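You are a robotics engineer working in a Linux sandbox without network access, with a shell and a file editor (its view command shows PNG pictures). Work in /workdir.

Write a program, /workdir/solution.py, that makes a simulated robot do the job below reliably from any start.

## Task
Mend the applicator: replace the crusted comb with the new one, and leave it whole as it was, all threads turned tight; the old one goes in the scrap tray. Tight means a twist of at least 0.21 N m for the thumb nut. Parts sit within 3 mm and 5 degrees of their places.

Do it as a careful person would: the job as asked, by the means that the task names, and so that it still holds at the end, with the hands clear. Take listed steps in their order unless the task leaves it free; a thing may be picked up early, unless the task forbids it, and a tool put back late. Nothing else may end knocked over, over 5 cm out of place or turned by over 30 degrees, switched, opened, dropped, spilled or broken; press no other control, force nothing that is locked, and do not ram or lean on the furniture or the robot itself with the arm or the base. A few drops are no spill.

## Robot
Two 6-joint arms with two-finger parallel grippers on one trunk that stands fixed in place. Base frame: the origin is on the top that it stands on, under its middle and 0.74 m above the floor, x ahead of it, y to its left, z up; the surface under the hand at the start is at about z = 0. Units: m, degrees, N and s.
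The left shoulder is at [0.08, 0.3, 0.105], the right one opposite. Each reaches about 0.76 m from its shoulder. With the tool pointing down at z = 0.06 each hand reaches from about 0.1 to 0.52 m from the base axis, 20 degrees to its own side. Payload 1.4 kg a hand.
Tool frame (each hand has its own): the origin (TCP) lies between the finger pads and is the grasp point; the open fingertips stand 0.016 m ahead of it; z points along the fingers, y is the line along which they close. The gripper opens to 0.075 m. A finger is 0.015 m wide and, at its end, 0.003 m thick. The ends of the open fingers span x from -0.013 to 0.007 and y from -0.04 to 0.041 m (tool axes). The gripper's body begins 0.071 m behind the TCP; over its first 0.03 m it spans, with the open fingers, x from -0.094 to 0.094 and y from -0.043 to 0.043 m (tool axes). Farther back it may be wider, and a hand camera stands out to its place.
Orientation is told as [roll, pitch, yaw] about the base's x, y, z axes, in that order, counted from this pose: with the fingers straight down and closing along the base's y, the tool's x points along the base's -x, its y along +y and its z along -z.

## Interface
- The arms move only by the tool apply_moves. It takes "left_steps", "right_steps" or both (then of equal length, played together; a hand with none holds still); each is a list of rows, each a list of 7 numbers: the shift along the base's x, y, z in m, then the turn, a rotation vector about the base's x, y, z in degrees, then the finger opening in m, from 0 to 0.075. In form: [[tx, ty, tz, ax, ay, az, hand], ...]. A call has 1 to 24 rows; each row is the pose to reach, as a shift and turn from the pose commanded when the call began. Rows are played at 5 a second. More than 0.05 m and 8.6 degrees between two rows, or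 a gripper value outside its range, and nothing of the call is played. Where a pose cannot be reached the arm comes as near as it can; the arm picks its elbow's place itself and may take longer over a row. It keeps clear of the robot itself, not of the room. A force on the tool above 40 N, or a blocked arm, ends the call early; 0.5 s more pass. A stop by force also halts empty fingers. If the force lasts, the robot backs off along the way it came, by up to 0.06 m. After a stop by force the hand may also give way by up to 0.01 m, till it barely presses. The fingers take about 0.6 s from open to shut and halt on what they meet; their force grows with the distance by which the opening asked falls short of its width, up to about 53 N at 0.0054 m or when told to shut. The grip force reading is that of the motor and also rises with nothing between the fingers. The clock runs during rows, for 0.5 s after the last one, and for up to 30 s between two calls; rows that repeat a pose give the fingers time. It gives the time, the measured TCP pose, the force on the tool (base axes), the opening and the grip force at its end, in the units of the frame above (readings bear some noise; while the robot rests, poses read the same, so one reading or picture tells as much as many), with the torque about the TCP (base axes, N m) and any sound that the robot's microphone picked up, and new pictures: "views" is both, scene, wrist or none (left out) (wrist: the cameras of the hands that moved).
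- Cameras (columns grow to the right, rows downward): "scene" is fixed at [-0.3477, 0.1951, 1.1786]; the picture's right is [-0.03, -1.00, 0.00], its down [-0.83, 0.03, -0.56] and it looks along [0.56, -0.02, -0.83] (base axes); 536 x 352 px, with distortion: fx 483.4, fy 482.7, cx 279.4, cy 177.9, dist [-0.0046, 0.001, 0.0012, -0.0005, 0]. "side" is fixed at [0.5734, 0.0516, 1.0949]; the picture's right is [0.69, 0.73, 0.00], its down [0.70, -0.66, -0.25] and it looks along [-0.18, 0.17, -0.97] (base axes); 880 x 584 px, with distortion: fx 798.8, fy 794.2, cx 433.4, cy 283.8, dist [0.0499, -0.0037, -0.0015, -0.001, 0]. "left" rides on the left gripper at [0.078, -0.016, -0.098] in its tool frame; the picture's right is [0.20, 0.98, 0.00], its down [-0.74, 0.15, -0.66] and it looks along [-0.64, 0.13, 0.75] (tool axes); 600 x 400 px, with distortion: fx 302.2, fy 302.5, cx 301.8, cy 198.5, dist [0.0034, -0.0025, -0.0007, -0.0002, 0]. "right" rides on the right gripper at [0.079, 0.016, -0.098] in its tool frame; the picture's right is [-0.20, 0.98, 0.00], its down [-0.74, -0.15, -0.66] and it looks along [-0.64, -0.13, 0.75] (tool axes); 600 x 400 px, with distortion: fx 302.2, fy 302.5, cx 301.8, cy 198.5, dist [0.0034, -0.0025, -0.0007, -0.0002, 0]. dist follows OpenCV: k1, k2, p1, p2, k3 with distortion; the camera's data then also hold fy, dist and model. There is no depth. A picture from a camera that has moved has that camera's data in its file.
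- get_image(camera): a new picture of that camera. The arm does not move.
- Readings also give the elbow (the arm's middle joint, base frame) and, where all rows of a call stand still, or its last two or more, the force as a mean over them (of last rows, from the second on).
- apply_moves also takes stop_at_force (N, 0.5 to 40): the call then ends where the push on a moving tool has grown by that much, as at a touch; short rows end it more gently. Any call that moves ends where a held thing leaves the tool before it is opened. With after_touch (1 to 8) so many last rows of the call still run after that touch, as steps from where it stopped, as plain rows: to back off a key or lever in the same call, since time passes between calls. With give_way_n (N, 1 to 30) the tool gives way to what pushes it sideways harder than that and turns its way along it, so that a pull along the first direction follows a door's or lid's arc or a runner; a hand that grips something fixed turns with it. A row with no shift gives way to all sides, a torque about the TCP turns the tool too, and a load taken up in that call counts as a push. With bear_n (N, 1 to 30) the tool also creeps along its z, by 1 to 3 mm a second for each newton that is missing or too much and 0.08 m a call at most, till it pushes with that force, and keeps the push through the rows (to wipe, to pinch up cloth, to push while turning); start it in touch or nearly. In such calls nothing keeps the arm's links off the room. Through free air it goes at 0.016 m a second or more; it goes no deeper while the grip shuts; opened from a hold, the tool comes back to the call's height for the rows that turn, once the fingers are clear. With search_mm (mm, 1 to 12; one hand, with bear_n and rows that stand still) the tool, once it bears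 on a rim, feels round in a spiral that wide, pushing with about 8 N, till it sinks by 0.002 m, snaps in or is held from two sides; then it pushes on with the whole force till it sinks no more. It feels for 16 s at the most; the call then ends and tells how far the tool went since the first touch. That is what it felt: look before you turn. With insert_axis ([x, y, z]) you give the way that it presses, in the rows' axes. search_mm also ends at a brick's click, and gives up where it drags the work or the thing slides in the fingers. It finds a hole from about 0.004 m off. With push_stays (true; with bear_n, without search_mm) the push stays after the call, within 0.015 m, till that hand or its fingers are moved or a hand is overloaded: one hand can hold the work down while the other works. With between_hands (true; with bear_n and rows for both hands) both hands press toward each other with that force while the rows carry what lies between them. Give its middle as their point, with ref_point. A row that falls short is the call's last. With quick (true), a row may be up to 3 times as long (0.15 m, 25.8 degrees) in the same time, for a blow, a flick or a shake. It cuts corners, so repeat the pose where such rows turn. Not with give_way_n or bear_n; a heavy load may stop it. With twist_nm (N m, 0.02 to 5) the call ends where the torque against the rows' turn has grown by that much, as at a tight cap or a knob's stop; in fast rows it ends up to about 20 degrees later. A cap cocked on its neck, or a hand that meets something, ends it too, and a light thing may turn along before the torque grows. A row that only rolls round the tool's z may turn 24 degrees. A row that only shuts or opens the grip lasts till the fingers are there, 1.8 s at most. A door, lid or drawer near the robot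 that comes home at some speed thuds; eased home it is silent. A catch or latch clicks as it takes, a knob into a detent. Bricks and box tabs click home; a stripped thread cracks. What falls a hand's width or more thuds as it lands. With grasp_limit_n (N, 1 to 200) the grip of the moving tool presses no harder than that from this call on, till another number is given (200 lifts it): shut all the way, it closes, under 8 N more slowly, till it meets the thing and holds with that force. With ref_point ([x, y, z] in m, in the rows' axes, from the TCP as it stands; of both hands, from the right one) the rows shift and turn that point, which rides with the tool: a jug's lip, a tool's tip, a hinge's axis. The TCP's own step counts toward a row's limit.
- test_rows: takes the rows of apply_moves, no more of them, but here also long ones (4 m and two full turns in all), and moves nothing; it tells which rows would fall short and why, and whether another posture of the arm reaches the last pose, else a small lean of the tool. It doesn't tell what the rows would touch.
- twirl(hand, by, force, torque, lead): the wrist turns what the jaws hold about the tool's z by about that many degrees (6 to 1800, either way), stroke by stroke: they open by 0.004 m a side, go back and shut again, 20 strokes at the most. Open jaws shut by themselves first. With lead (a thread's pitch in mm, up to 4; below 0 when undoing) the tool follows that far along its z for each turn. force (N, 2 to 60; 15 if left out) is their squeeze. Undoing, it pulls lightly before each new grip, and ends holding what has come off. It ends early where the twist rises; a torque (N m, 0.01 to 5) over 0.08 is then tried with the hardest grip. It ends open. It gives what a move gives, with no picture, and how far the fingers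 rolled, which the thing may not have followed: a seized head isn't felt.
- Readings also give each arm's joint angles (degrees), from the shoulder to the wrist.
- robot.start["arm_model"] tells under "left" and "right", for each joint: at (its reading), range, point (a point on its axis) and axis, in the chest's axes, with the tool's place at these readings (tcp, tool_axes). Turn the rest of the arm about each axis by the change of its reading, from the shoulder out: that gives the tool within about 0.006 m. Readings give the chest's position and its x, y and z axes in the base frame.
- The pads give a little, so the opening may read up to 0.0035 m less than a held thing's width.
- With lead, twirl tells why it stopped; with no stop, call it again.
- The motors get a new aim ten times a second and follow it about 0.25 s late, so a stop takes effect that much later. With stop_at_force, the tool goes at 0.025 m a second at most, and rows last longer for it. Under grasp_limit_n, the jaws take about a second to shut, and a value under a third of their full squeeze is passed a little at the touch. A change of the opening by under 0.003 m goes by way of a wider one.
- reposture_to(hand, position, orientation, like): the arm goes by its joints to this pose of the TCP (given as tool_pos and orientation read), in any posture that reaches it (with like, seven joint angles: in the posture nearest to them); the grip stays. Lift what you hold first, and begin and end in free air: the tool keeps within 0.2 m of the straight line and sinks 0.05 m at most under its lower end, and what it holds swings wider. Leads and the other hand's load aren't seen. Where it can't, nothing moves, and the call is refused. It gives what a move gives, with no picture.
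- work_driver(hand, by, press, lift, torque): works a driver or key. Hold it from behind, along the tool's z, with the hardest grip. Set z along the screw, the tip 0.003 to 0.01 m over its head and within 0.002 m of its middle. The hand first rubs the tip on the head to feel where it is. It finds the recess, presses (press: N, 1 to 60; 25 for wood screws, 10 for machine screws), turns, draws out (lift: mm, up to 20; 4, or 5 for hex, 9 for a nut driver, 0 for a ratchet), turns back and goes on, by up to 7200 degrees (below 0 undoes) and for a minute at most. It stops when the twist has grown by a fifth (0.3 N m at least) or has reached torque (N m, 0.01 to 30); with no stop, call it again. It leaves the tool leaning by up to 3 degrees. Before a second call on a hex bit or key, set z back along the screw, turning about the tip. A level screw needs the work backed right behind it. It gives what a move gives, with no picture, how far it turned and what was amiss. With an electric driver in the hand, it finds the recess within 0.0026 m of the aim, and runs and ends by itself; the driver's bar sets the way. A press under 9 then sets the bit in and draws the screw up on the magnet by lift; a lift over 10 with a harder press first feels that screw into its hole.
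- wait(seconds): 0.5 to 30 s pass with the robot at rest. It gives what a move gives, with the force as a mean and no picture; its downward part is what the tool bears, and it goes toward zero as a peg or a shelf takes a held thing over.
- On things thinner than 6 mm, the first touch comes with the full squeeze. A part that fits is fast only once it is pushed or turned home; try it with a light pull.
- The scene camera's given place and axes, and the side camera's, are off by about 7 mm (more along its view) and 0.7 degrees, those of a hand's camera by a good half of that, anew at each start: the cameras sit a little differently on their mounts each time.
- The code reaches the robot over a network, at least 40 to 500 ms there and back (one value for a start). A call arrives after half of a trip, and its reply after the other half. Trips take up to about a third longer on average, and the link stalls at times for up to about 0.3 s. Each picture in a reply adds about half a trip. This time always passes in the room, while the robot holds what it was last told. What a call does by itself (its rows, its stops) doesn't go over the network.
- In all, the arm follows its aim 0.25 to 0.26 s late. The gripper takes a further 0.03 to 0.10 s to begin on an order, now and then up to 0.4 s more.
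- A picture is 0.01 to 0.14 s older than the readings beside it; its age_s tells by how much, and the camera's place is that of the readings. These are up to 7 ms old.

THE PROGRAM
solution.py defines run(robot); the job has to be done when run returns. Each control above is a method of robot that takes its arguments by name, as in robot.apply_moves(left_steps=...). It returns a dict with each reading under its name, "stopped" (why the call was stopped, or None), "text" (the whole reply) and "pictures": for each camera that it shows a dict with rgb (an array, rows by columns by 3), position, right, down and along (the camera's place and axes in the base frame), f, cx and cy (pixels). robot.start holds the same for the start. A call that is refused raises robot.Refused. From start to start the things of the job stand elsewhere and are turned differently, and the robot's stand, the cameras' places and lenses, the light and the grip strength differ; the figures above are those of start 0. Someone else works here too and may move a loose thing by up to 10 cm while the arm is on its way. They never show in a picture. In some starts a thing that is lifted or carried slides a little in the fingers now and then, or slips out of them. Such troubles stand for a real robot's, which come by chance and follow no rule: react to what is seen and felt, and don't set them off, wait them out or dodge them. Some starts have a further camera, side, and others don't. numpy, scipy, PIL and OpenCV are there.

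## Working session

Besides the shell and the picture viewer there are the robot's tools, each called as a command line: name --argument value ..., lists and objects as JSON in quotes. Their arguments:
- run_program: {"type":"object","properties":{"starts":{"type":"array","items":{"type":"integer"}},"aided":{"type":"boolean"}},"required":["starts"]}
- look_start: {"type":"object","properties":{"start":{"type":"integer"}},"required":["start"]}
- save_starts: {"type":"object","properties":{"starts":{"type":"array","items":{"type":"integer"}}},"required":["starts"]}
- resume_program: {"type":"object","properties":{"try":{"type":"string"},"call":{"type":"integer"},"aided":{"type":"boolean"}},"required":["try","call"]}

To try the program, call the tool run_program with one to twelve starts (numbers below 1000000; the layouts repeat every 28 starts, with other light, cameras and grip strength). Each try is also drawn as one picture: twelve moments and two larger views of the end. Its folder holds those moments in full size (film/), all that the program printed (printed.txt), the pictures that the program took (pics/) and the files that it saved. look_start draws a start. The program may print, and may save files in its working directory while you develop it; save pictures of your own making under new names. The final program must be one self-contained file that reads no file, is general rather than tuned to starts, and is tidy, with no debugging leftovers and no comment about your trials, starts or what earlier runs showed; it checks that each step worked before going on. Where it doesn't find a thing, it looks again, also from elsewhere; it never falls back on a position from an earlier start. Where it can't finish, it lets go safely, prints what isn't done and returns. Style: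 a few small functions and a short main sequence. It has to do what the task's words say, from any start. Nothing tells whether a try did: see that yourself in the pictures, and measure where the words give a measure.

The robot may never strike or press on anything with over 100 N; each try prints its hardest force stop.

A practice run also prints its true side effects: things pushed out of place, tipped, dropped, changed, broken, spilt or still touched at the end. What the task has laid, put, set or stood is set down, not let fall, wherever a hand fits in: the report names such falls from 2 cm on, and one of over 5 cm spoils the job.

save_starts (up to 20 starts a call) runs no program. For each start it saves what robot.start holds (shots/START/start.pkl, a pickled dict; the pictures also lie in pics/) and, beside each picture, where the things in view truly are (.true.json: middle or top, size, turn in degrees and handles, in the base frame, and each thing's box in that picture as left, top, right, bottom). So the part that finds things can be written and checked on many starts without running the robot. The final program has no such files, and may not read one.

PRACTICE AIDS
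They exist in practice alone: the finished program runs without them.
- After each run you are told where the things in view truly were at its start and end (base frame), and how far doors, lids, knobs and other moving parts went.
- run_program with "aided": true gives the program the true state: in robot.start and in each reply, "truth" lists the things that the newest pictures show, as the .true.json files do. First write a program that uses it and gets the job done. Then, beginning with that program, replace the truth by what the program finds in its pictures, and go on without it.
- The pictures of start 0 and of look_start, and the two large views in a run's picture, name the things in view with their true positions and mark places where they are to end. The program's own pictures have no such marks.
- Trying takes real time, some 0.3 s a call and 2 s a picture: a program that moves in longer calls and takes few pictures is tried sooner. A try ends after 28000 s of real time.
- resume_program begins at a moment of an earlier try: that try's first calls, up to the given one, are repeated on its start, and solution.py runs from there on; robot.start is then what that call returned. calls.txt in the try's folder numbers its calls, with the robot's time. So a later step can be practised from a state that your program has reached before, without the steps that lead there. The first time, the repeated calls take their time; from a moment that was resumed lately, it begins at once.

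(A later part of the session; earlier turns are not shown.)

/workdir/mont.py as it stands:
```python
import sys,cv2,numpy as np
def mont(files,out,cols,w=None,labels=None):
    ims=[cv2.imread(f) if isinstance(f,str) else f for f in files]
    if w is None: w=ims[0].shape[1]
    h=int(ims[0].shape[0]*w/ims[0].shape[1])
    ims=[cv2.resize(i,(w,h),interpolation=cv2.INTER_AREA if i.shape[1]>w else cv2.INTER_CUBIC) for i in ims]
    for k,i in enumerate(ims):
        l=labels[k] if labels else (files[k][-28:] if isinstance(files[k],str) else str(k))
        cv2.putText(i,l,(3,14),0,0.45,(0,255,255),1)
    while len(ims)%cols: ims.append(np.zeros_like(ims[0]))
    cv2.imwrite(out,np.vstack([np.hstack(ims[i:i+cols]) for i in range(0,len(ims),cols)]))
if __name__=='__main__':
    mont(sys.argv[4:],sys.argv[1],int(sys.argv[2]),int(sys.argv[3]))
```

run_program --starts '[0,9,22,18]' --aided true

```text
start 0: the program ran to its end; ended at 396 s after 257 calls; force stops 0; side effects: none; picture: runs/013_start0/film.png
truly, at the start (base frame, m): new comb middle [0.201, -0.023, 0.011], turned -119.0 degrees; clamp bar middle [0.403, 0.163, 0.066], turned -135.0 degrees; thumb nut middle [0.453, 0.212, 0.081], turned -135.0 degrees; thumb nut middle [0.354, 0.113, 0.081], turned -135.0 degrees; crusted comb middle [0.399, 0.167, 0.066], turned -135.0 degrees; comb scrap top [0.619, 0.4, 0.004], turned -135.0 degrees; duct tape middle [0.297, -0.438, 0.024], turned -135.0 degrees; applicator leaflet middle [0.527, -0.087, 0.133], turned -144.0 degrees; scrap tray middle [0.619, 0.4, 0.015], turned -135.0 degrees
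truly, at the end (base frame, m): new comb middle [0.4, 0.167, 0.066], turned -135.0 degrees; clamp bar middle [0.403, 0.162, 0.066], turned -135.0 degrees; thumb nut middle [0.453, 0.212, 0.088], turned -173.0 degrees; thumb nut middle [0.354, 0.113, 0.088], turned -16.0 degrees; crusted comb middle [0.614, 0.391, 0.015], turned -135.0 degrees; comb scrap top [0.619, 0.4, 0.004], turned -135.0 degrees; duct tape middle [0.297, -0.438, 0.024], turned -135.0 degrees; applicator leaflet middle [0.527, -0.087, 0.133], turned -144.0 degrees; scrap tray middle [0.619, 0.4, 0.015], turned -135.0 degrees

start 9: the program ran to its end; ended at 570 s after 284 calls; force stops 0; side effects: none; picture: runs/013_start9/film.png
truly, at the start (base frame, m): new comb middle [0.208, -0.03, 0.011], turned 23.0 degrees; clamp bar middle [0.27, 0.25, 0.066], turned -90.0 degrees; thumb nut middle [0.27, 0.32, 0.081], turned -90.0 degrees; thumb nut middle [0.27, 0.18, 0.081], turned -90.0 degrees; crusted comb middle [0.264, 0.25, 0.066], turned -90.0 degrees; comb scrap top [0.255, 0.57, 0.004], turned -90.0 degrees; applicator leaflet middle [0.544, 0.246, 0.133], turned -99.0 degrees; duct tape middle [0.62, -0.25, 0.024], turned -90.0 degrees; scrap tray middle [0.255, 0.57, 0.015], turned -90.0 degrees
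truly, at the end (base frame, m): new comb middle [0.265, 0.251, 0.066], turned -90.0 degrees; clamp bar middle [0.27, 0.25, 0.066], turned -90.0 degrees; thumb nut middle [0.27, 0.32, 0.081], turned 8.0 degrees; thumb nut middle [0.27, 0.18, 0.088], turned 54.0 degrees; crusted comb middle [0.262, 0.571, 0.015], turned 90.0 degrees; comb scrap top [0.255, 0.57, 0.004], turned -90.0 degrees; duct tape middle [0.62, -0.25, 0.024], turned -90.0 degrees; scrap tray middle [0.255, 0.57, 0.015], turned -90.0 degrees; applicator leaflet middle [0.544, 0.246, 0.133], turned -99.0 degrees

start 22: the program ran to its end; ended at 479 s after 236 calls; force stops 0; side effects: none; picture: runs/013_start22/film.png
truly, at the start (base frame, m): new comb middle [0.216, -0.035, 0.011], turned 18.0 degrees; clamp bar middle [0.32, 0.2, 0.066], turned -90.0 degrees; thumb nut middle [0.32, 0.27, 0.081], turned -90.0 degrees; thumb nut middle [0.32, 0.13, 0.081], turned -90.0 degrees; crusted comb middle [0.314, 0.2, 0.066], turned -90.0 degrees; comb scrap top [0.305, 0.52, 0.004], turned -90.0 degrees; applicator leaflet middle [0.604, 0.134, 0.133], turned -82.0 degrees; scrap tray middle [0.305, 0.52, 0.015], turned -90.0 degrees; duct tape middle [0.67, -0.3, 0.024], turned -90.0 degrees
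truly, at the end (base frame, m): new comb middle [0.315, 0.2, 0.066], turned -90.0 degrees; clamp bar middle [0.32, 0.199, 0.066], turned -90.0 degrees; thumb nut middle [0.32, 0.27, 0.088], turned 44.0 degrees; thumb nut middle [0.32, 0.13, 0.088], turned 47.0 degrees; crusted comb middle [0.312, 0.521, 0.015], turned 90.0 degrees; comb scrap top [0.305, 0.52, 0.004], turned -90.0 degrees; scrap tray middle [0.305, 0.52, 0.015], turned -90.0 degrees; duct tape middle [0.67, -0.3, 0.024], turned -90.0 degrees; applicator leaflet middle [0.604, 0.134, 0.133], turned -82.0 degrees

start 18: the program crashed; ended at 419 s after 239 calls; force stops 0; side effects: comb nut1 is still touched; picture: runs/013_start18/film.png
truly, at the start (base frame, m): new comb middle [0.211, 0.227, 0.011], turned 50.0 degrees; clamp bar middle [0.368, 0.127, 0.066], turned -135.0 degrees; thumb nut middle [0.417, 0.177, 0.081], turned -135.0 degrees; thumb nut middle [0.318, 0.078, 0.081], turned -135.0 degrees; crusted comb middle [0.363, 0.132, 0.066], turned -135.0 degrees; comb scrap top [0.583, 0.364, 0.004], turned -135.0 degrees; duct tape middle [0.262, -0.474, 0.024], turned -135.0 degrees; scrap tray middle [0.583, 0.364, 0.015], turned -135.0 degrees; applicator leaflet middle [0.493, -0.13, 0.133], turned -126.0 degrees
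truly, at the end (base frame, m): new comb middle [0.365, 0.131, 0.066], turned -135.0 degrees; clamp bar middle [0.368, 0.126, 0.066], turned -135.0 degrees; thumb nut middle [0.357, 0.328, 0.009], turned -90.0 degrees; thumb nut middle [0.319, 0.075, 0.1], turned -4.0 degrees; crusted comb middle [0.58, 0.356, 0.015], turned 45.0 degrees; comb scrap top [0.583, 0.364, 0.004], turned -135.0 degrees; duct tape middle [0.262, -0.474, 0.024], turned -135.0 degrees; applicator leaflet middle [0.493, -0.13, 0.133], turned -126.0 degrees; scrap tray middle [0.583, 0.364, 0.015], turned -135.0 degrees
Traceback (most recent call last):
  File "solution.py", line 1001, in run
    checkpoint(job, k); log('=== STEP', k); steps[k]()
                                            ~~~~~~~~^^
  File "solution.py", line 999, in <lambda>
    lambda: job.put_on(job.nuts[1], flat(70, 0, NUT_SEAT)), lambda: job.put_on(job.nuts[0], flat(-70, 0, NUT_SEAT))]
            ~~~~~~~~~~^^^^^^^^^^^^^^^^^^^^^^^^^^^^^^^^^^^^
  File "solution.py", line 897, in put_on
    return self.screw_on(arm, thing, seat[0, 3])
           ~~~~~~~~~~~~~^^^^^^^^^^^^^^^^^^^^^^^^
  File "solution.py", line 920, in <lambda>
    old = getattr(cls, name); setattr(cls, name, lambda *a, **k: f(old, *a, **k))
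                                                                 ~^^^^^^^^^^^^^^
  File "solution.py", line 955, in f
    try: return old(s, *a, **k)
                ~~~^^^^^^^^^^^^
  File "solution.py", line 853, in screw_on
    self.lower_on_studs(arm, flat(x, 0, THREAD_END, yaws[0] - yaw_of(inv(nut.local()) @ DOWN)))
    ~~~~~~~~~~~~~~~~~~~^^^^^^^^^^^^^^^^^^^^^^^^^^^^^^^^^^^^^^^^^^^^^^^^^^^^^^^^^^^^^^^^^^^^^^^^
  File "solution.py", line 920, in <lambda>
    old = getattr(cls, name); setattr(cls, name, lambda *a, **k: f(old, *a, **k))
                                                                 ~^^^^^^^^^^^^^^
  File "solution.py", line 955, in f
    try: return old(s, *a, **k)
                ~~~^^^^^^^^^^^^
  File "solution.py", line 807, in lower_on_studs
    raise Failed(f'the {thing.name} does not go on the studs')
<run_path>.Failed: the second nut does not go on the studs
```

```bash
cd /workdir; cat > sl.sh <<'E'
#!/bin/bash
# compact log
sed -E 's/ +/ /g; s/\[ /[/g; s/ \]/]/g; s/<f//g; s/ j \[[^]]*\]//; s/ off \[[^]]*\]//; s/merit -?[0-9]+ //; s/ [0-9.]+s$//; s/lower_on_studs/L/; s/, / /g' | cut -c1-${1:-200}
E
chmod +x sl.sh; sed -n '/STEP 7/,$p' runs/013_start9/log.txt | grep -E 'screw_on|TRUTH|ABOVE|DOWN|WIG|SEAT' | grep -v 'lower_on' | ./sl.sh 260 | head -90
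```

```text
187 381 TRUTH second nut [-315. -145. 0.] 164.0 0 mine [-322.3 -150.7 0.5] -167.7
190 384 TRUTH second nut [-315. -145. 0.] 164.0 0 mine [-322.1 -151. 0.5] -167.7
193 387 TRUTH second nut [-315. -145. 0.] 164.0 0 mine [-322.2 -151.4 0.5] -167.7
197 392 TRUTH second nut [-317. -146. 40.] 165.0 0 mine [-322. -151.2 40.6] -167.4
197 392 > screw_on second nut
199 397 TRUTH second nut [56. -34. 100.] 147.0 1 mine [55.6 -34.4 98.2] 175.7
204 403 TRUTH second nut [71. 1. 89.] 146.0 1 mine [70.1 0.5 88.3] 174.7
208 408 ABOVE [0.3 0.6 7.4 -0.1 -0. 0.]
209 410 DOWN [-0.7 -0.3 -1.4 -0.1 0.2 -0.]
210 410 TRUTH second nut [70. 0. 79.] 147.0 0 mine [69.6 -0.3 78.5] 174.7
211 412 SEATED [-0.4 -0.3 -1. 0. 0.3 -0.1]
212 412 TRUTH second nut [70. 0. 79.] 147.0 0 mine [69.7 -0.3 78.6] 174.7
213 414 l screw_on<put_on 11 at [269.3 174.9 100.9] err [-0.4 -0.1 1.7 0.4 -3. -132.6] F [1.2 -1.9 0.0] Mz -0.04 w 29.0 53.3 {'twist_nm': 0.2} stopped in row 3 (left hand): the torque grew by the amount asked; the commanded pose is now the measured one 
214 414 TRUTH second nut [70. 0. 79.] 144.0 0 mine [70.1 -0. 79.5] 0.0
215 416 l grip<screw_on 1 at [270. 175.7 101.] err [0.1 0.4 0. 0. 0. 0.] F [-0.5 -0.7 -0.1] Mz 0.01 w 39.1 0.1 
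216 417 l slide<screw_on 3 at [271.1 176.5 140.4] err [1.1 0.8 -0.6 0. 0.1 0.1] F [-0.7 0.0 -1.7] Mz 0.07 w 39.1 0.1 
219 425 TRUTH first nut [108. -96. 0.] -134.0 0 mine [169.1 -101.2 -0.1] -70.1
228 444 TRUTH first nut [71. -96. 0.] -134.0 0 mine [74.8 -97.4 -0.] -70.0
230 446 TRUTH first nut [71. -96. 0.] -134.0 0 mine [75. -98. -0.] -70.0
232 448 TRUTH first nut [71. -96. 0.] -134.0 0 mine [74.8 -97.4 -0.] -70.0
236 453 TRUTH first nut [71. -96. 42.] -134.0 0 mine [73.9 -97.9 41.5] -70.1
236 453 > screw_on first nut
239 463 TRUTH first nut [-77. -39. 99.] 115.0 0 mine [-77.8 -40.3 98.1] 179.2
243 468 TRUTH first nut [-70. 0. 90.] 115.0 0 mine [-70.8 -0.7 87.4] 179.5
247 473 ABOVE [0. 0.1 6.9 -0.1 0.1 0.1]
248 475 DOWN [-0.3 1. 2.5 0.8 0.3 0.1]
249 475 TRUTH first nut [-69. 2. 84.] 116.0 1 mine [-70.2 1.1 82.] 179.7
250 481 WIGGLED [-0.6 -0.9 -2.2 -0.1 0.1 -0.3]
251 481 TRUTH first nut [-70. 0. 79.] 115.0 0 mine [-70.8 -1. 77.4] 179.3
252 483 SEATED [-1.8 -1.2 -2. -0.1 0.5 -0.1]
253 483 TRUTH first nut [-70. 0. 79.] 115.0 0 mine [-71.1 -1. 77.6] 179.5
254 487 l screw_on<put_on 11 at [270.2 314.5 101.3] err [-0.3 -2.2 1.8 0.2 1. 0.6] F [3.1 -0.7 1.7] Mz 0.09 w 28.5 52.4 {'twist_nm': 0.2} 
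255 487 TRUTH first nut [-70. 0. 79.] -114.0 0 mine [-70. -0. 78.4] 0.0
256 492 l wind_back<screw_on 14 at [271.8 315.5 100.6] err [1.6 -1.1 1.5 -0.3 -0.4 -0.3] F [1.6 0.9 0.4] Mz -0.08 w 29.1 20.8 
257 496 l screw_on<put_on 11 at [271.2 319.3 99.6] err [0.9 2.7 1.2 1.5 0.5 0.7] F [3.5 1.5 0.9] Mz 0.09 w 29.3 20.6 {'twist_nm': 0.2} 
258 496 TRUTH first nut [-70. 0. 78.] 18.0 0 mine [-70. -0. 77.4] 0.0
259 501 l wind_back<screw_on 14 at [271.8 315.8 100.] err [1.6 -0.8 1.8 -0.3 -0.4 0.] F [-0.1 0.5 -0.3] Mz 0.02 w 28.8 14.7 
260 505 l screw_on<put_on 11 at [271.1 320.6 99.] err [0.8 4. 1.5 2. 0.7 1.1] F [2.4 1.7 1.0] Mz 0.09 w 28.7 13.7 {'twist_nm': 0.2} 
261 505 TRUTH first nut [-70. 0. 77.] 148.0 0 mine [-70. -0. 76.4] 0.0
262 510 l wind_back<screw_on 14 at [272.6 314.7 97.9] err [2.4 -1.8 0.8 -0.2 -0.9 -0.3] F [0.1 -0.6 -0.7] Mz -0.06 w 29.4 21.2 
263 514 l screw_on<put_on 11 at [271.1 321.2 97.] err [0.8 4.6 0.6 2.2 0.6 1.] F [-2.2 3.9 -0.3] Mz 0.11 w 29.4 20.5 {'twist_nm': 0.2} 
264 514 TRUTH first nut [-70. 0. 76.] -80.0 0 mine [-70. -0. 75.5] 0.0
265 519 l wind_back<screw_on 14 at [272.6 316. 98.2] err [2.4 -0.6 2. -0.2 -0.8 -0.3] F [2.4 1.2 -0.2] Mz -0.1 w 28.9 16.0 
266 524 l screw_on<put_on 11 at [271.8 321. 97.] err [1.6 4.4 1.5 2.1 0.5 1.2] F [2.1 2.2 0.9] Mz 0.11 w 28.8 15.1 {'twist_nm': 0.2} 
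267 524 TRUTH first nut [-70. 0. 76.] 55.0 0 mine [-70. -0. 74.8] 0.0
268 528 l wind_back<screw_on 14 at [272.4 315.4 96.9] err [2.2 -1.1 1.4 -0.1 -0.7 -0.1] F [1.0 1.2 0.7] Mz -0.05 w 29.5 20.2 
269 532 l screw_on<put_on 11 at [271.4 321.6 96.2] err [1.2 5.1 1.3 2. 0.7 1.1] F [3.2 1.7 0.1] Mz 0.09 w 29.5 20.6 {'twist_nm': 0.2} 
270 532 TRUTH first nut [-70. 0. 75.] -173.0 0 mine [-70. -0.1 74.] 0.0
271 537 l wind_back<screw_on 14 at [272.3 315.7 96.1] err [2.1 -0.9 1.4 -0.2 -0.8 -0.1] F [0.6 0.4 0.7] Mz 0.0 w 29.4 16.0 
272 540 l screw_on<put_on 11 at [271.2 320.5 94.9] err [1.1 4. 0.9 1.7 0.6 1.] F [1.5 1.9 0.5] Mz 0.06 w 29.2 15.7 {'twist_nm': 0.2} 
273 540 TRUTH first nut [-70. 0. 74.] -39.0 0 mine [-69.9 -0.1 73.2] 0.0
274 545 l wind_back<screw_on 14 at [272.2 315.5 96.] err [2. -1. 2.1 -0.2 -0.8 0.] F [1.2 1.0 0.8] Mz -0.05 w 29.2 16.3 
275 549 l screw_on<put_on 11 at [271.2 320.6 94.7] err [1. 4.1 1.5 1.8 0.8 1.] F [-1.4 1.2 0.0] Mz 0.1 w 29.1 15.2 {'twist_nm': 0.2} 
276 549 TRUTH first nut [-70. 0. 73.] 90.0 0 mine [-69.9 -0.1 72.3] 0.0
277 554 l wind_back<screw_on 14 at [272.4 315.6 94.3] err [2.2 -0.9 1.3 -0. -0.7 -0.2] F [1.9 0.0 0.0] Mz -0.05 w 29.5 18.8 
278 558 l screw_on<put_on 11 at [271.5 321.5 93.7] err [1.3 5. 1.4 2.2 0.6 1.] F [2.3 3.4 0.2] Mz 0.11 w 29.5 18.1 {'twist_nm': 0.2} 
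279 558 TRUTH first nut [-70. 0. 72.] -137.0 0 mine [-69.9 -0.1 71.7] 0.0
280 563 l wind_back<screw_on 14 at [271.7 315.8 93.8] err [1.6 -0.7 1.3 -0.2 -0.4 0.2] F [2.9 1.0 1.5] Mz 0.01 w 28.7 15.6 
281 566 l screw_on<put_on 11 at [265.5 319.1 92.9] err [-4.7 3.6 0.3 -0.3 1.8 105.2] F [0.6 0.7 -0.2] Mz -0.15 w 28.7 16.2 {'twist_nm': 0.2} stopped in row 7 (left hand): the torque grew by the amount asked; the commanded pose is now the measured one 
282 566 TRUTH first nut [-70. 0. 72.] 98.0 0 mine [-69.9 -0.1 71.3] 0.0
283 568 l grip<screw_on 1 at [265.1 316.5 93.1] err [0.5 -0.3 -0.1 -0. -0.1 -0.1] F [-0.1 0.2 -0.2] Mz -0.04 w 38.9 0.0 
284 570 l slide<screw_on 3 at [266.1 316.8 129.6] err [1. 0.3 -3.5 0. 0.1 0.3] F [-0.4 0.2 -0.4] Mz -0.04 w 38.9 0.0 
```

```bash
cd /workdir; grep -E '^2(5[1-9]|6[0-7]|8.) .*fit' runs/013_start9/log.txt | sed -E 's/ +/ /g' | cut -c1-220; echo; sed -n '/STEP 7/,$p' runs/013_start18/log.txt | grep -E 'fit|TRUTH|ABOVE|DOWN|WIG|SEAT' | ./sl.sh | tail -n +7 | head -42;  python3 mont.py tmp/m1.png 3 660 runs/013_start9/fit{239,243,249,255,264,282}.jpg $(ls runs/013_start18/fit*.jpg | tail -13 | head -3)
```

```text
251 481 fit first nut 1 n 66 merit 27 share 0.70 change [ 0.1 0. -0.1 0.1 -0.3 -0. ] local [-1. 0.2 24.6 0.1 -1.6 30.4] off [ 0.2 0.5 -0.1 1. 0.3 0.3] 0.2s
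251 481 fit applicator 5 n 360 merit 126 share 0.65 change [ 0.3 0.1 -0. -0. 0. 0. ] local [269.9 246.5 -0.2 -0.1 0. -90.3] off [ 0.2 0.5 -0.1 1. 0.3 0.3] 0.1s
253 483 fit first nut 1 n 66 merit 27 share 0.70 change [-0.1 -0. -0. 0.1 -0.4 -0. ] local [-1. 0.2 24.6 0.1 -2. 30.4] off [ 0.2 0.5 -0.1 1. 0.3 0.3] 0.1s
253 483 fit applicator 5 n 361 merit 125 share 0.65 change [-0.8 -0.2 0. 0. -0. -0.1] local [269.9 246.5 -0.2 -0.1 0. -90.3] off [ 0.2 0.5 -0.1 1. 0.3 0.3] 0.1s
255 487 fit applicator 6 n 481 merit 176 share 0.67 change [-1.6 0.1 0.5 0.3 0.3 0.3] local [269.7 246.5 -0.2 -0.1 0. -90.3] off [ 0.2 0.4 -0. 1. 0.3 0.2] 0.5s
258 496 fit applicator 6 n 482 merit 186 share 0.69 change [-0.8 0.3 -0. -0. -0. 0.1] local [269.7 246.5 -0.2 -0.1 0. -90.4] off [ 0.2 0.4 -0. 1. 0.3 0.2] 0.1s
261 505 fit applicator 6 n 472 merit 189 share 0.70 change [-0.3 -0.4 0.1 0.1 -0. 0.1] local [269.6 246.5 -0.2 -0.1 0. -90.4] off [ 0.2 0.4 -0. 1. 0.3 0.2] 0.1s
264 514 fit applicator 6 n 466 merit 189 share 0.71 change [-0.6 -0.5 0. 0.1 -0.1 -0. ] local [269.6 246.5 -0.2 -0.1 0. -90.3] off [ 0.2 0.4 -0. 1.1 0.3 0.2] 0.1s
267 524 fit applicator 6 n 462 merit 191 share 0.71 change [ 0.2 0.5 -0.1 -0. 0. 0. ] local [269.6 246.5 -0.2 -0.1 0. -90.3] off [ 0.2 0.4 -0. 1.1 0.3 0.2] 0.1s
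282 566 fit applicator 6 n 525 merit 182 share 0.65 change [-0.1 2.6 0.6 -0.2 0.3 -0.2] local [269.4 246.5 -0.2 -0.1 0.1 -90.3] off [0.2 0.3 0.1 1. 0.3 0.5] 0.4s

195 353 fit second nut 1 n 65 share 0.78 change [-0.6 0. 1.4 0.1 -0.2 0.] local [-0.6 0.6 23.9 0. -0.2 0.]
195 353 TRUTH second nut [203.6 -73.5 39.] -54.0 0 mine [205.3 -73.9 38.] 25.7
198 361 fit second nut 1 n 65 share 0.56 change [-0.5 0. 0.7 -0. -0.3 -0.] local [-1.1 0.6 24.7 -0. -0.6 0.]
198 361 fit applicator 4 n 690 share 0.55 change [-1.6 1.9 1. -1.2 -0.4 -0.3] local [365.1 128.4 -0. -0.1 0.1 -135.3]
198 361 TRUTH second nut [62.2 -35.4 94.] 130.0 0 mine [60.9 -39.3 92.] -150.4
201 364 fit second nut 1 n 65 share 0.57 change [0.1 0. -0.1 0.1 0.4 0.] local [-1. 0.6 24.6 0.1 -0.1 0.]
201 364 fit applicator 4 n 888 share 0.47 change [0.9 -0.2 0.4 0.2 0.1 0.3] local [365.2 128.5 -0. -0.1 0.1 -135.5]
201 364 TRUTH second nut [70.7 2.8 89.] 131.0 1 mine [69.3 -0.7 87.7] -149.5
207 370 ABOVE [0.3 0.6 5.9 -0.1 0. -0.]
208 372 DOWN [0.6 0.9 2.9 0.7 0.2 -0.]
209 372 fit second nut 1 n 65 share 0.52 change [0.3 -0.1 -0.2 0. 0.3 0.] local [-0.7 0.5 24.3 0.1 0.2 0.]
209 372 fit applicator 4 n 880 share 0.48 change [0.3 -0.2 -0. 0.1 0. 0.1] local [365.2 128.5 -0. -0.1 0.1 -135.5]
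209 372 TRUTH second nut [71.4 3.5 84.] 130.0 0 mine [70.6 1.1 82.6] -150.0
210 378 WIGGLED [1.6 1.7 3.1 1.2 -0.2 -0.2]
211 378 fit second nut 1 n 65 share 0.54 change [0.4 -0. -0.4 0.1 0.2 0.] local [-0.2 0.5 24. 0.2 0.4 0.]
211 378 fit applicator 4 n 880 share 0.49 change [-0.1 0.3 -0.3 -0.1 0.1 -0.] local [365.2 128.5 -0. -0.1 0.1 -135.5]
211 378 TRUTH second nut [72.8 4.9 84.] 130.0 0 mine [72. 2.1 82.6] -150.2
215 381 fit second nut 1 n 63 share 0.50 change [0.1 -0.2 -0.1 -0.1 0.5 0.] local [-0.1 0.3 23.8 0.1 0.9 0.]
215 381 fit applicator 4 n 884 share 0.50 change [-0.3 -0.4 -0.3 0. 0. -0.] local [365.2 128.5 -0. -0.1 0.1 -135.5]
215 381 TRUTH second nut [71.4 2.1 90.] 130.0 1 mine [70.8 -0.3 88.2] -150.0
216 383 ABOVE [0.3 -0.2 8.2 0.2 -0. -0.1]
217 385 DOWN [0.2 -0.3 2.7 0.5 0.1 -0.1]
218 385 fit second nut 1 n 63 share 0.52 change [0.2 -0.1 -0.2 -0.1 0.4 0.] local [0.1 0.2 23.6 0. 1.3 0.]
218 385 fit applicator 4 n 876 share 0.51 change [0.3 0.1 -0.1 -0. 0. 0.1] local [365.1 128.5 -0. -0.1 0.1 -135.5]
218 385 TRUTH second nut [71.4 2.1 84.] 131.0 1 mine [70. -0.1 82.2] -150.1
219 391 WIGGLED [1.7 0.5 2.8 0.7 -0.2 -0.3]
220 391 fit second nut 1 n 63 share 0.56 change [0.5 -0.1 -0.4 -0.1 0.3 0.] local [0.5 0.1 23.2 -0. 1.7 0.]
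220 391 fit applicator 4 n 875 share 0.51 change [-0.2 0.4 -0.2 -0.1 0. -0.1] local [365.1 128.5 -0. -0.1 0.1 -135.5]
220 391 TRUTH second nut [72.8 3.5 84.] 130.0 1 mine [72.1 1.1 82.5] -150.4
224 394 fit second nut 1 n 63 share 0.57 change [-0.1 0. 0.1 0. -0.2 -0.] local [0.4 0.1 23.3 0. 1.5 0.]
224 394 fit applicator 4 n 875 share 0.51 change [0.3 0.1 0.1 -0.1 0.1 0.] local [365.1 128.5 -0. -0.1 0.1 -135.5]
224 394 TRUTH second nut [70.7 1.4 89.] 131.0 2 mine [70.3 -0.5 87.2] -149.9
226 397 ABOVE [-0.8 -0.2 7. -0.1 0.1 0.2]
227 398 DOWN [-0.2 0.2 2.4 0.1 0.2 -0.]
228 398 fit second nut 1 n 63 share 0.57 change [0.1 -0. -0. -0. 0.1 0.] local [0.5 0.1 23.3 0. 1.6 0.]
228 398 fit applicator 4 n 870 share 0.53 change [0.1 -0.4 0.1 0. 0. -0.] local [365.1 128.5 -0. -0.1 0.1 -135.5]
228 398 TRUTH second nut [71.4 2.1 84.] 131.0 2 mine [70. -0.1 82.] -150.1
229 404 WIGGLED [0.2 0. 2.7 0.9 -0.1 -0.2]
230 404 fit second nut 1 n 63 share 0.53 change [0.1 -0. -0.2 -0. 0.1 0.] local [0.6 0. 23.1 0. 1.7 0.]
230 404 fit applicator 4 n 873 share 0.54 change [-0. 0.1 -0.2 -0. -0. -0.] local [365.1 128.5 -0. -0.1 0.1 -135.5]
230 404 TRUTH second nut [71.4 2.1 84.] 130.0 1 mine [70.3 0.2 82.3] -150.3
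233 407 fit second nut 1 n 63 share 0.57 change [-0.1 0.2 0.1 0.2 -0.3 -0.] local [0.5 0.2 23.1 0.2 1.4 0.]
```

View /workdir/tmp/m1.png

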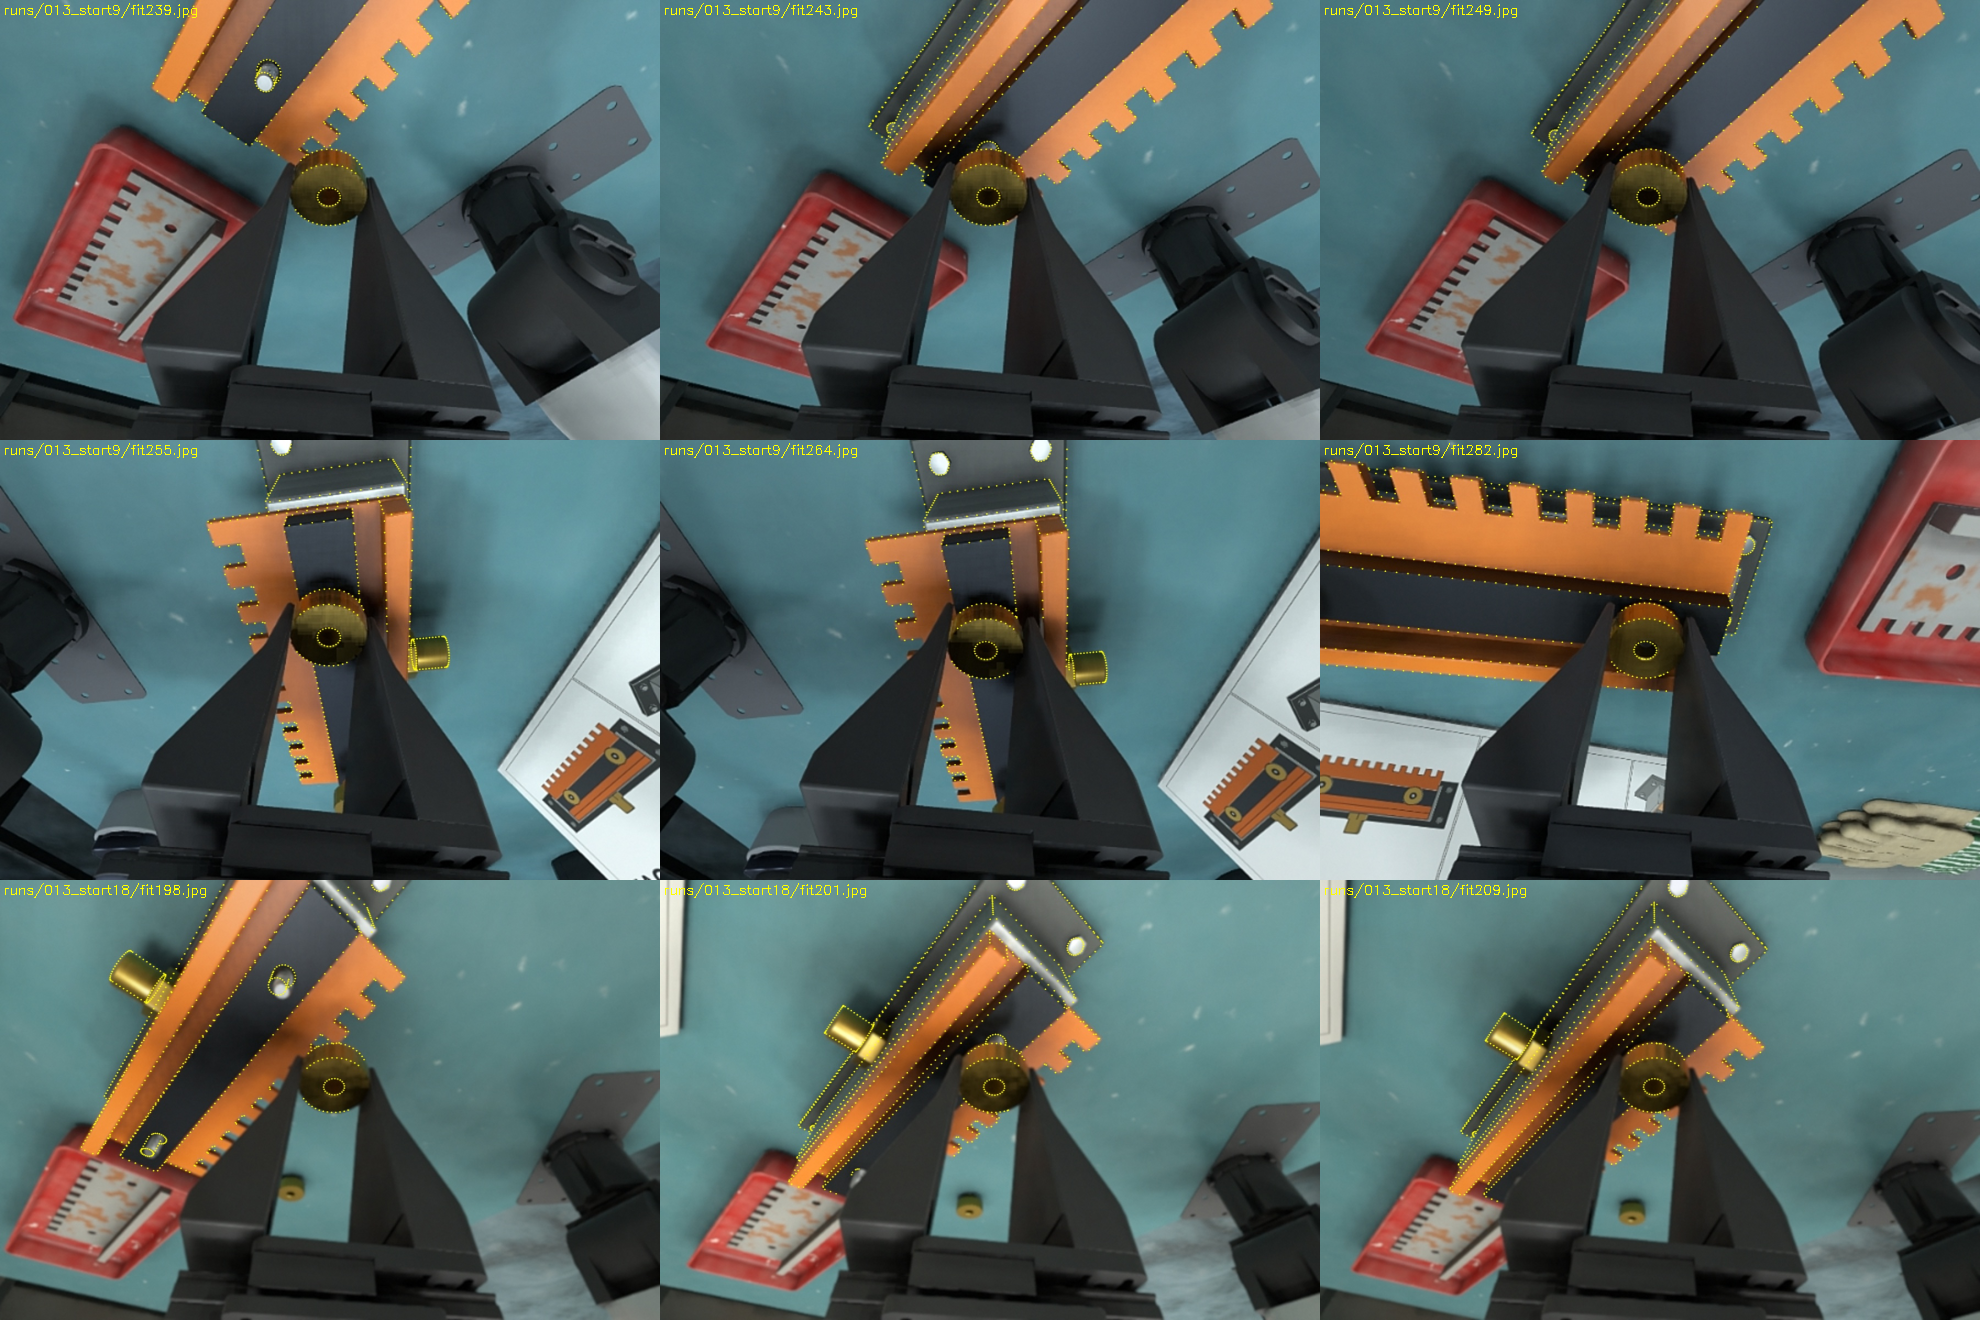

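```bash
cd /workdir; ls runs/013_start9/pics | tail -4; tail -3 runs/013_start9/calls.txt; df -h . | tail -1; python3 - <<'E'
import cv2,sys
sys.path.insert(0,'.')
from mont import mont
def crop(f,x,y,r=70):return cv2.imread(f)[y-r:y+r,x-r:x+r]
k=1200/660
ims=[crop('runs/013_start9/fit239.jpg',int(267*k),int(77*k)),crop('runs/013_start9/fit239.jpg',int(328*k),int(188*k),90),crop('runs/013_start9/fit282.jpg',int(326*k),int(200*k),90),crop('runs/013_start9/fit255.jpg',int(385*k),int(70*k),110),
crop('runs/013_start18/fit198.jpg',int(282*k),int(102*k)),crop('runs/013_start18/fit198.jpg',int(334*k),int(198*k),90),crop('runs/013_start18/fit198.jpg',int(140*k),int(262*k),110),crop('runs/013_start18/fit201.jpg',int(370*k),int(110*k),150)]
mont(ims,'tmp/m1.png',4,490)
E
grep -E 'TRUTH|STEP' runs/013_start18/log.txt | sed -n '/STEP 5/,/STEP 7/p' | ./sl.sh;  grep -E 'fit app|STEP' runs/013_start18/log.txt | sed -n '/STEP 4/,/STEP 7/p' | ./sl.sh 100
```

```text
320_left.json
320_left.png
324_left.json
324_left.png
282 566.4 s get_image
283 568.2 s apply_moves
284 569.7 s apply_moves
/dev/vda        252G  2.4G   79G   3% /
120 260 === STEP 5
122 264 TRUTH new comb [40.8 -187.7 0.] -175.0 0 mine [43.3 -187.7 -0.3] -175.6
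125 267 TRUTH new comb [40.8 -187.7 0.] -175.0 0 mine [42. -187.8 -0.3] -175.3
127 269 TRUTH new comb [40.8 -187.7 0.] -175.0 0 mine [42.1 -187.3 -0.3] -175.4
131 273 TRUTH new comb [40.8 -187.7 40.] -175.0 0 mine [42.5 -188.5 39.4] -175.2
134 281 TRUTH new comb [14.1 -50.6 97.] -0.0 1 mine [15. -49.2 93.7] -0.1
140 287 TRUTH new comb [0.7 -1.8 90.] -0.0 1 mine [0.7 -0.7 87.5] -0.2
143 291 TRUTH new comb [-0.7 -1.8 78.] -0.0 2 mine [-0. -0.5 75.6] -0.2
145 294 TRUTH new comb [-0.7 -1.8 57.] -0.0 2 mine [-0.8 -0.5 54.9] -0.3
148 297 TRUTH new comb [-0.7 -1.8 55.] -0.0 0 mine [-0.8 -1.2 55.] -0.1
150 301 TRUTH new comb [-0.7 -1.8 55.] -0.0 0 mine [-0.8 -1.2 55.] -0.0
150 301 === STEP 6
152 305 TRUTH clamp bar [-192.3 -256. 0.] -59.0 0 mine [-191.2 -258.5 -0.3] -58.9
156 309 TRUTH clamp bar [-192.3 -256. 0.] -59.0 0 mine [-192.5 -258. -0.2] -59.0
158 310 TRUTH clamp bar [-192.3 -256. 0.] -59.0 0 mine [-193. -258.2 -0.2] -59.0
162 315 TRUTH clamp bar [-193.7 -257.4 38.] -59.0 1 mine [-191.5 -258.4 38.3] -59.4
164 318 TRUTH clamp bar [-13.4 -31.8 97.] -0.0 0 mine [-14. -31.8 95.4] -0.6
168 323 TRUTH clamp bar [1.4 -1.4 89.] 1.0 1 mine [0.3 -1.6 87.1] 0.2
174 329 TRUTH clamp bar [1.4 -0. 79.] -0.0 1 mine [0.5 -0.4 77.] -0.1
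176 331 TRUTH clamp bar [1.4 -0. 60.] -0.0 2 mine [0.9 0.4 59.9] 0.1
179 335 TRUTH clamp bar [0.7 0.7 60.] -0.0 0 mine [0.8 -1.4 60.] 0.3
181 338 TRUTH clamp bar [0.7 0.7 60.] -0.0 0 mine [0.9 -1.5 59.9] 0.3
181 338 === STEP 7
102 233 === STEP 4
104 238 fit applicator 3 n 366 share 0.68 change [-1.9 -1.3 1.4 1.1 -0.5 0.5] local [364.8 128.4 -0.
107 241 fit applicator 3 n 379 share 0.63 change [-0.1 0. -0.1 0.1 -0.1 -0.2] local [364.8 128.4 -0.
109 242 fit applicator 3 n 355 share 0.64 change [0.4 0.1 -0. -0. -0. -0.] local [364.8 128.4 -0. -0
120 260 === STEP 5
134 281 fit applicator 2 n 145 share 0.65 change [-0.3 0.4 -2.2 -0.7 -0.4 -0.] local [365. 128.4 -0.
140 287 fit applicator 2 n 33 share 0.65 change [0.6 0.8 0.9 -0.2 -0. -0.] local [365. 128.4 -0. -0.
143 291 fit applicator 2 n 58 share 0.55 change [-0. 0.2 -0.2 0.1 0.2 -0.1] local [365. 128.4 -0. -0
145 294 fit applicator 2 n 84 share 0.47 change [0.2 0.6 0.8 0. 0. -0.1] local [365. 128.4 -0. -0.1 
148 297 fit applicator 3 n 390 share 0.67 change [-0.2 -0.8 0.5 0.1 -0. 0.2] local [365. 128.4 -0. -
150 301 fit applicator 3 n 562 share 0.61 change [-0.2 1.5 0. -0.1 -0. -0.3] local [365. 128.5 -0. -
150 301 === STEP 6
164 318 fit applicator 3 n 145 share 0.74 change [1.7 0.2 0.2 0. -0.3 -0.] local [365. 128.5 -0. -0.
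168 323 fit applicator 3 n 279 share 0.59 change [-0.3 -1.4 0.1 0.2 0.1 0.2] local [365. 128.4 -0. -
174 329 fit applicator 3 n 268 share 0.60 change [-0.2 0. 0.1 0. 0.1 0.] local [365. 128.4 -0. -0.1 
176 331 fit applicator 3 n 298 share 0.51 change [-1.3 0.1 0.3 -0.1 0.1 0.] local [365. 128.5 -0. -0
179 335 fit applicator 4 n 521 share 0.51 change [1.1 -0.6 0.2 0.1 0.1 -0.2] local [365.1 128.5 -0. 
181 338 fit applicator 4 n 678 share 0.54 change [-2. -1.4 0.6 0.2 -0.3 0.3] local [365.1 128.5 -0. 
181 338 === STEP 7
```

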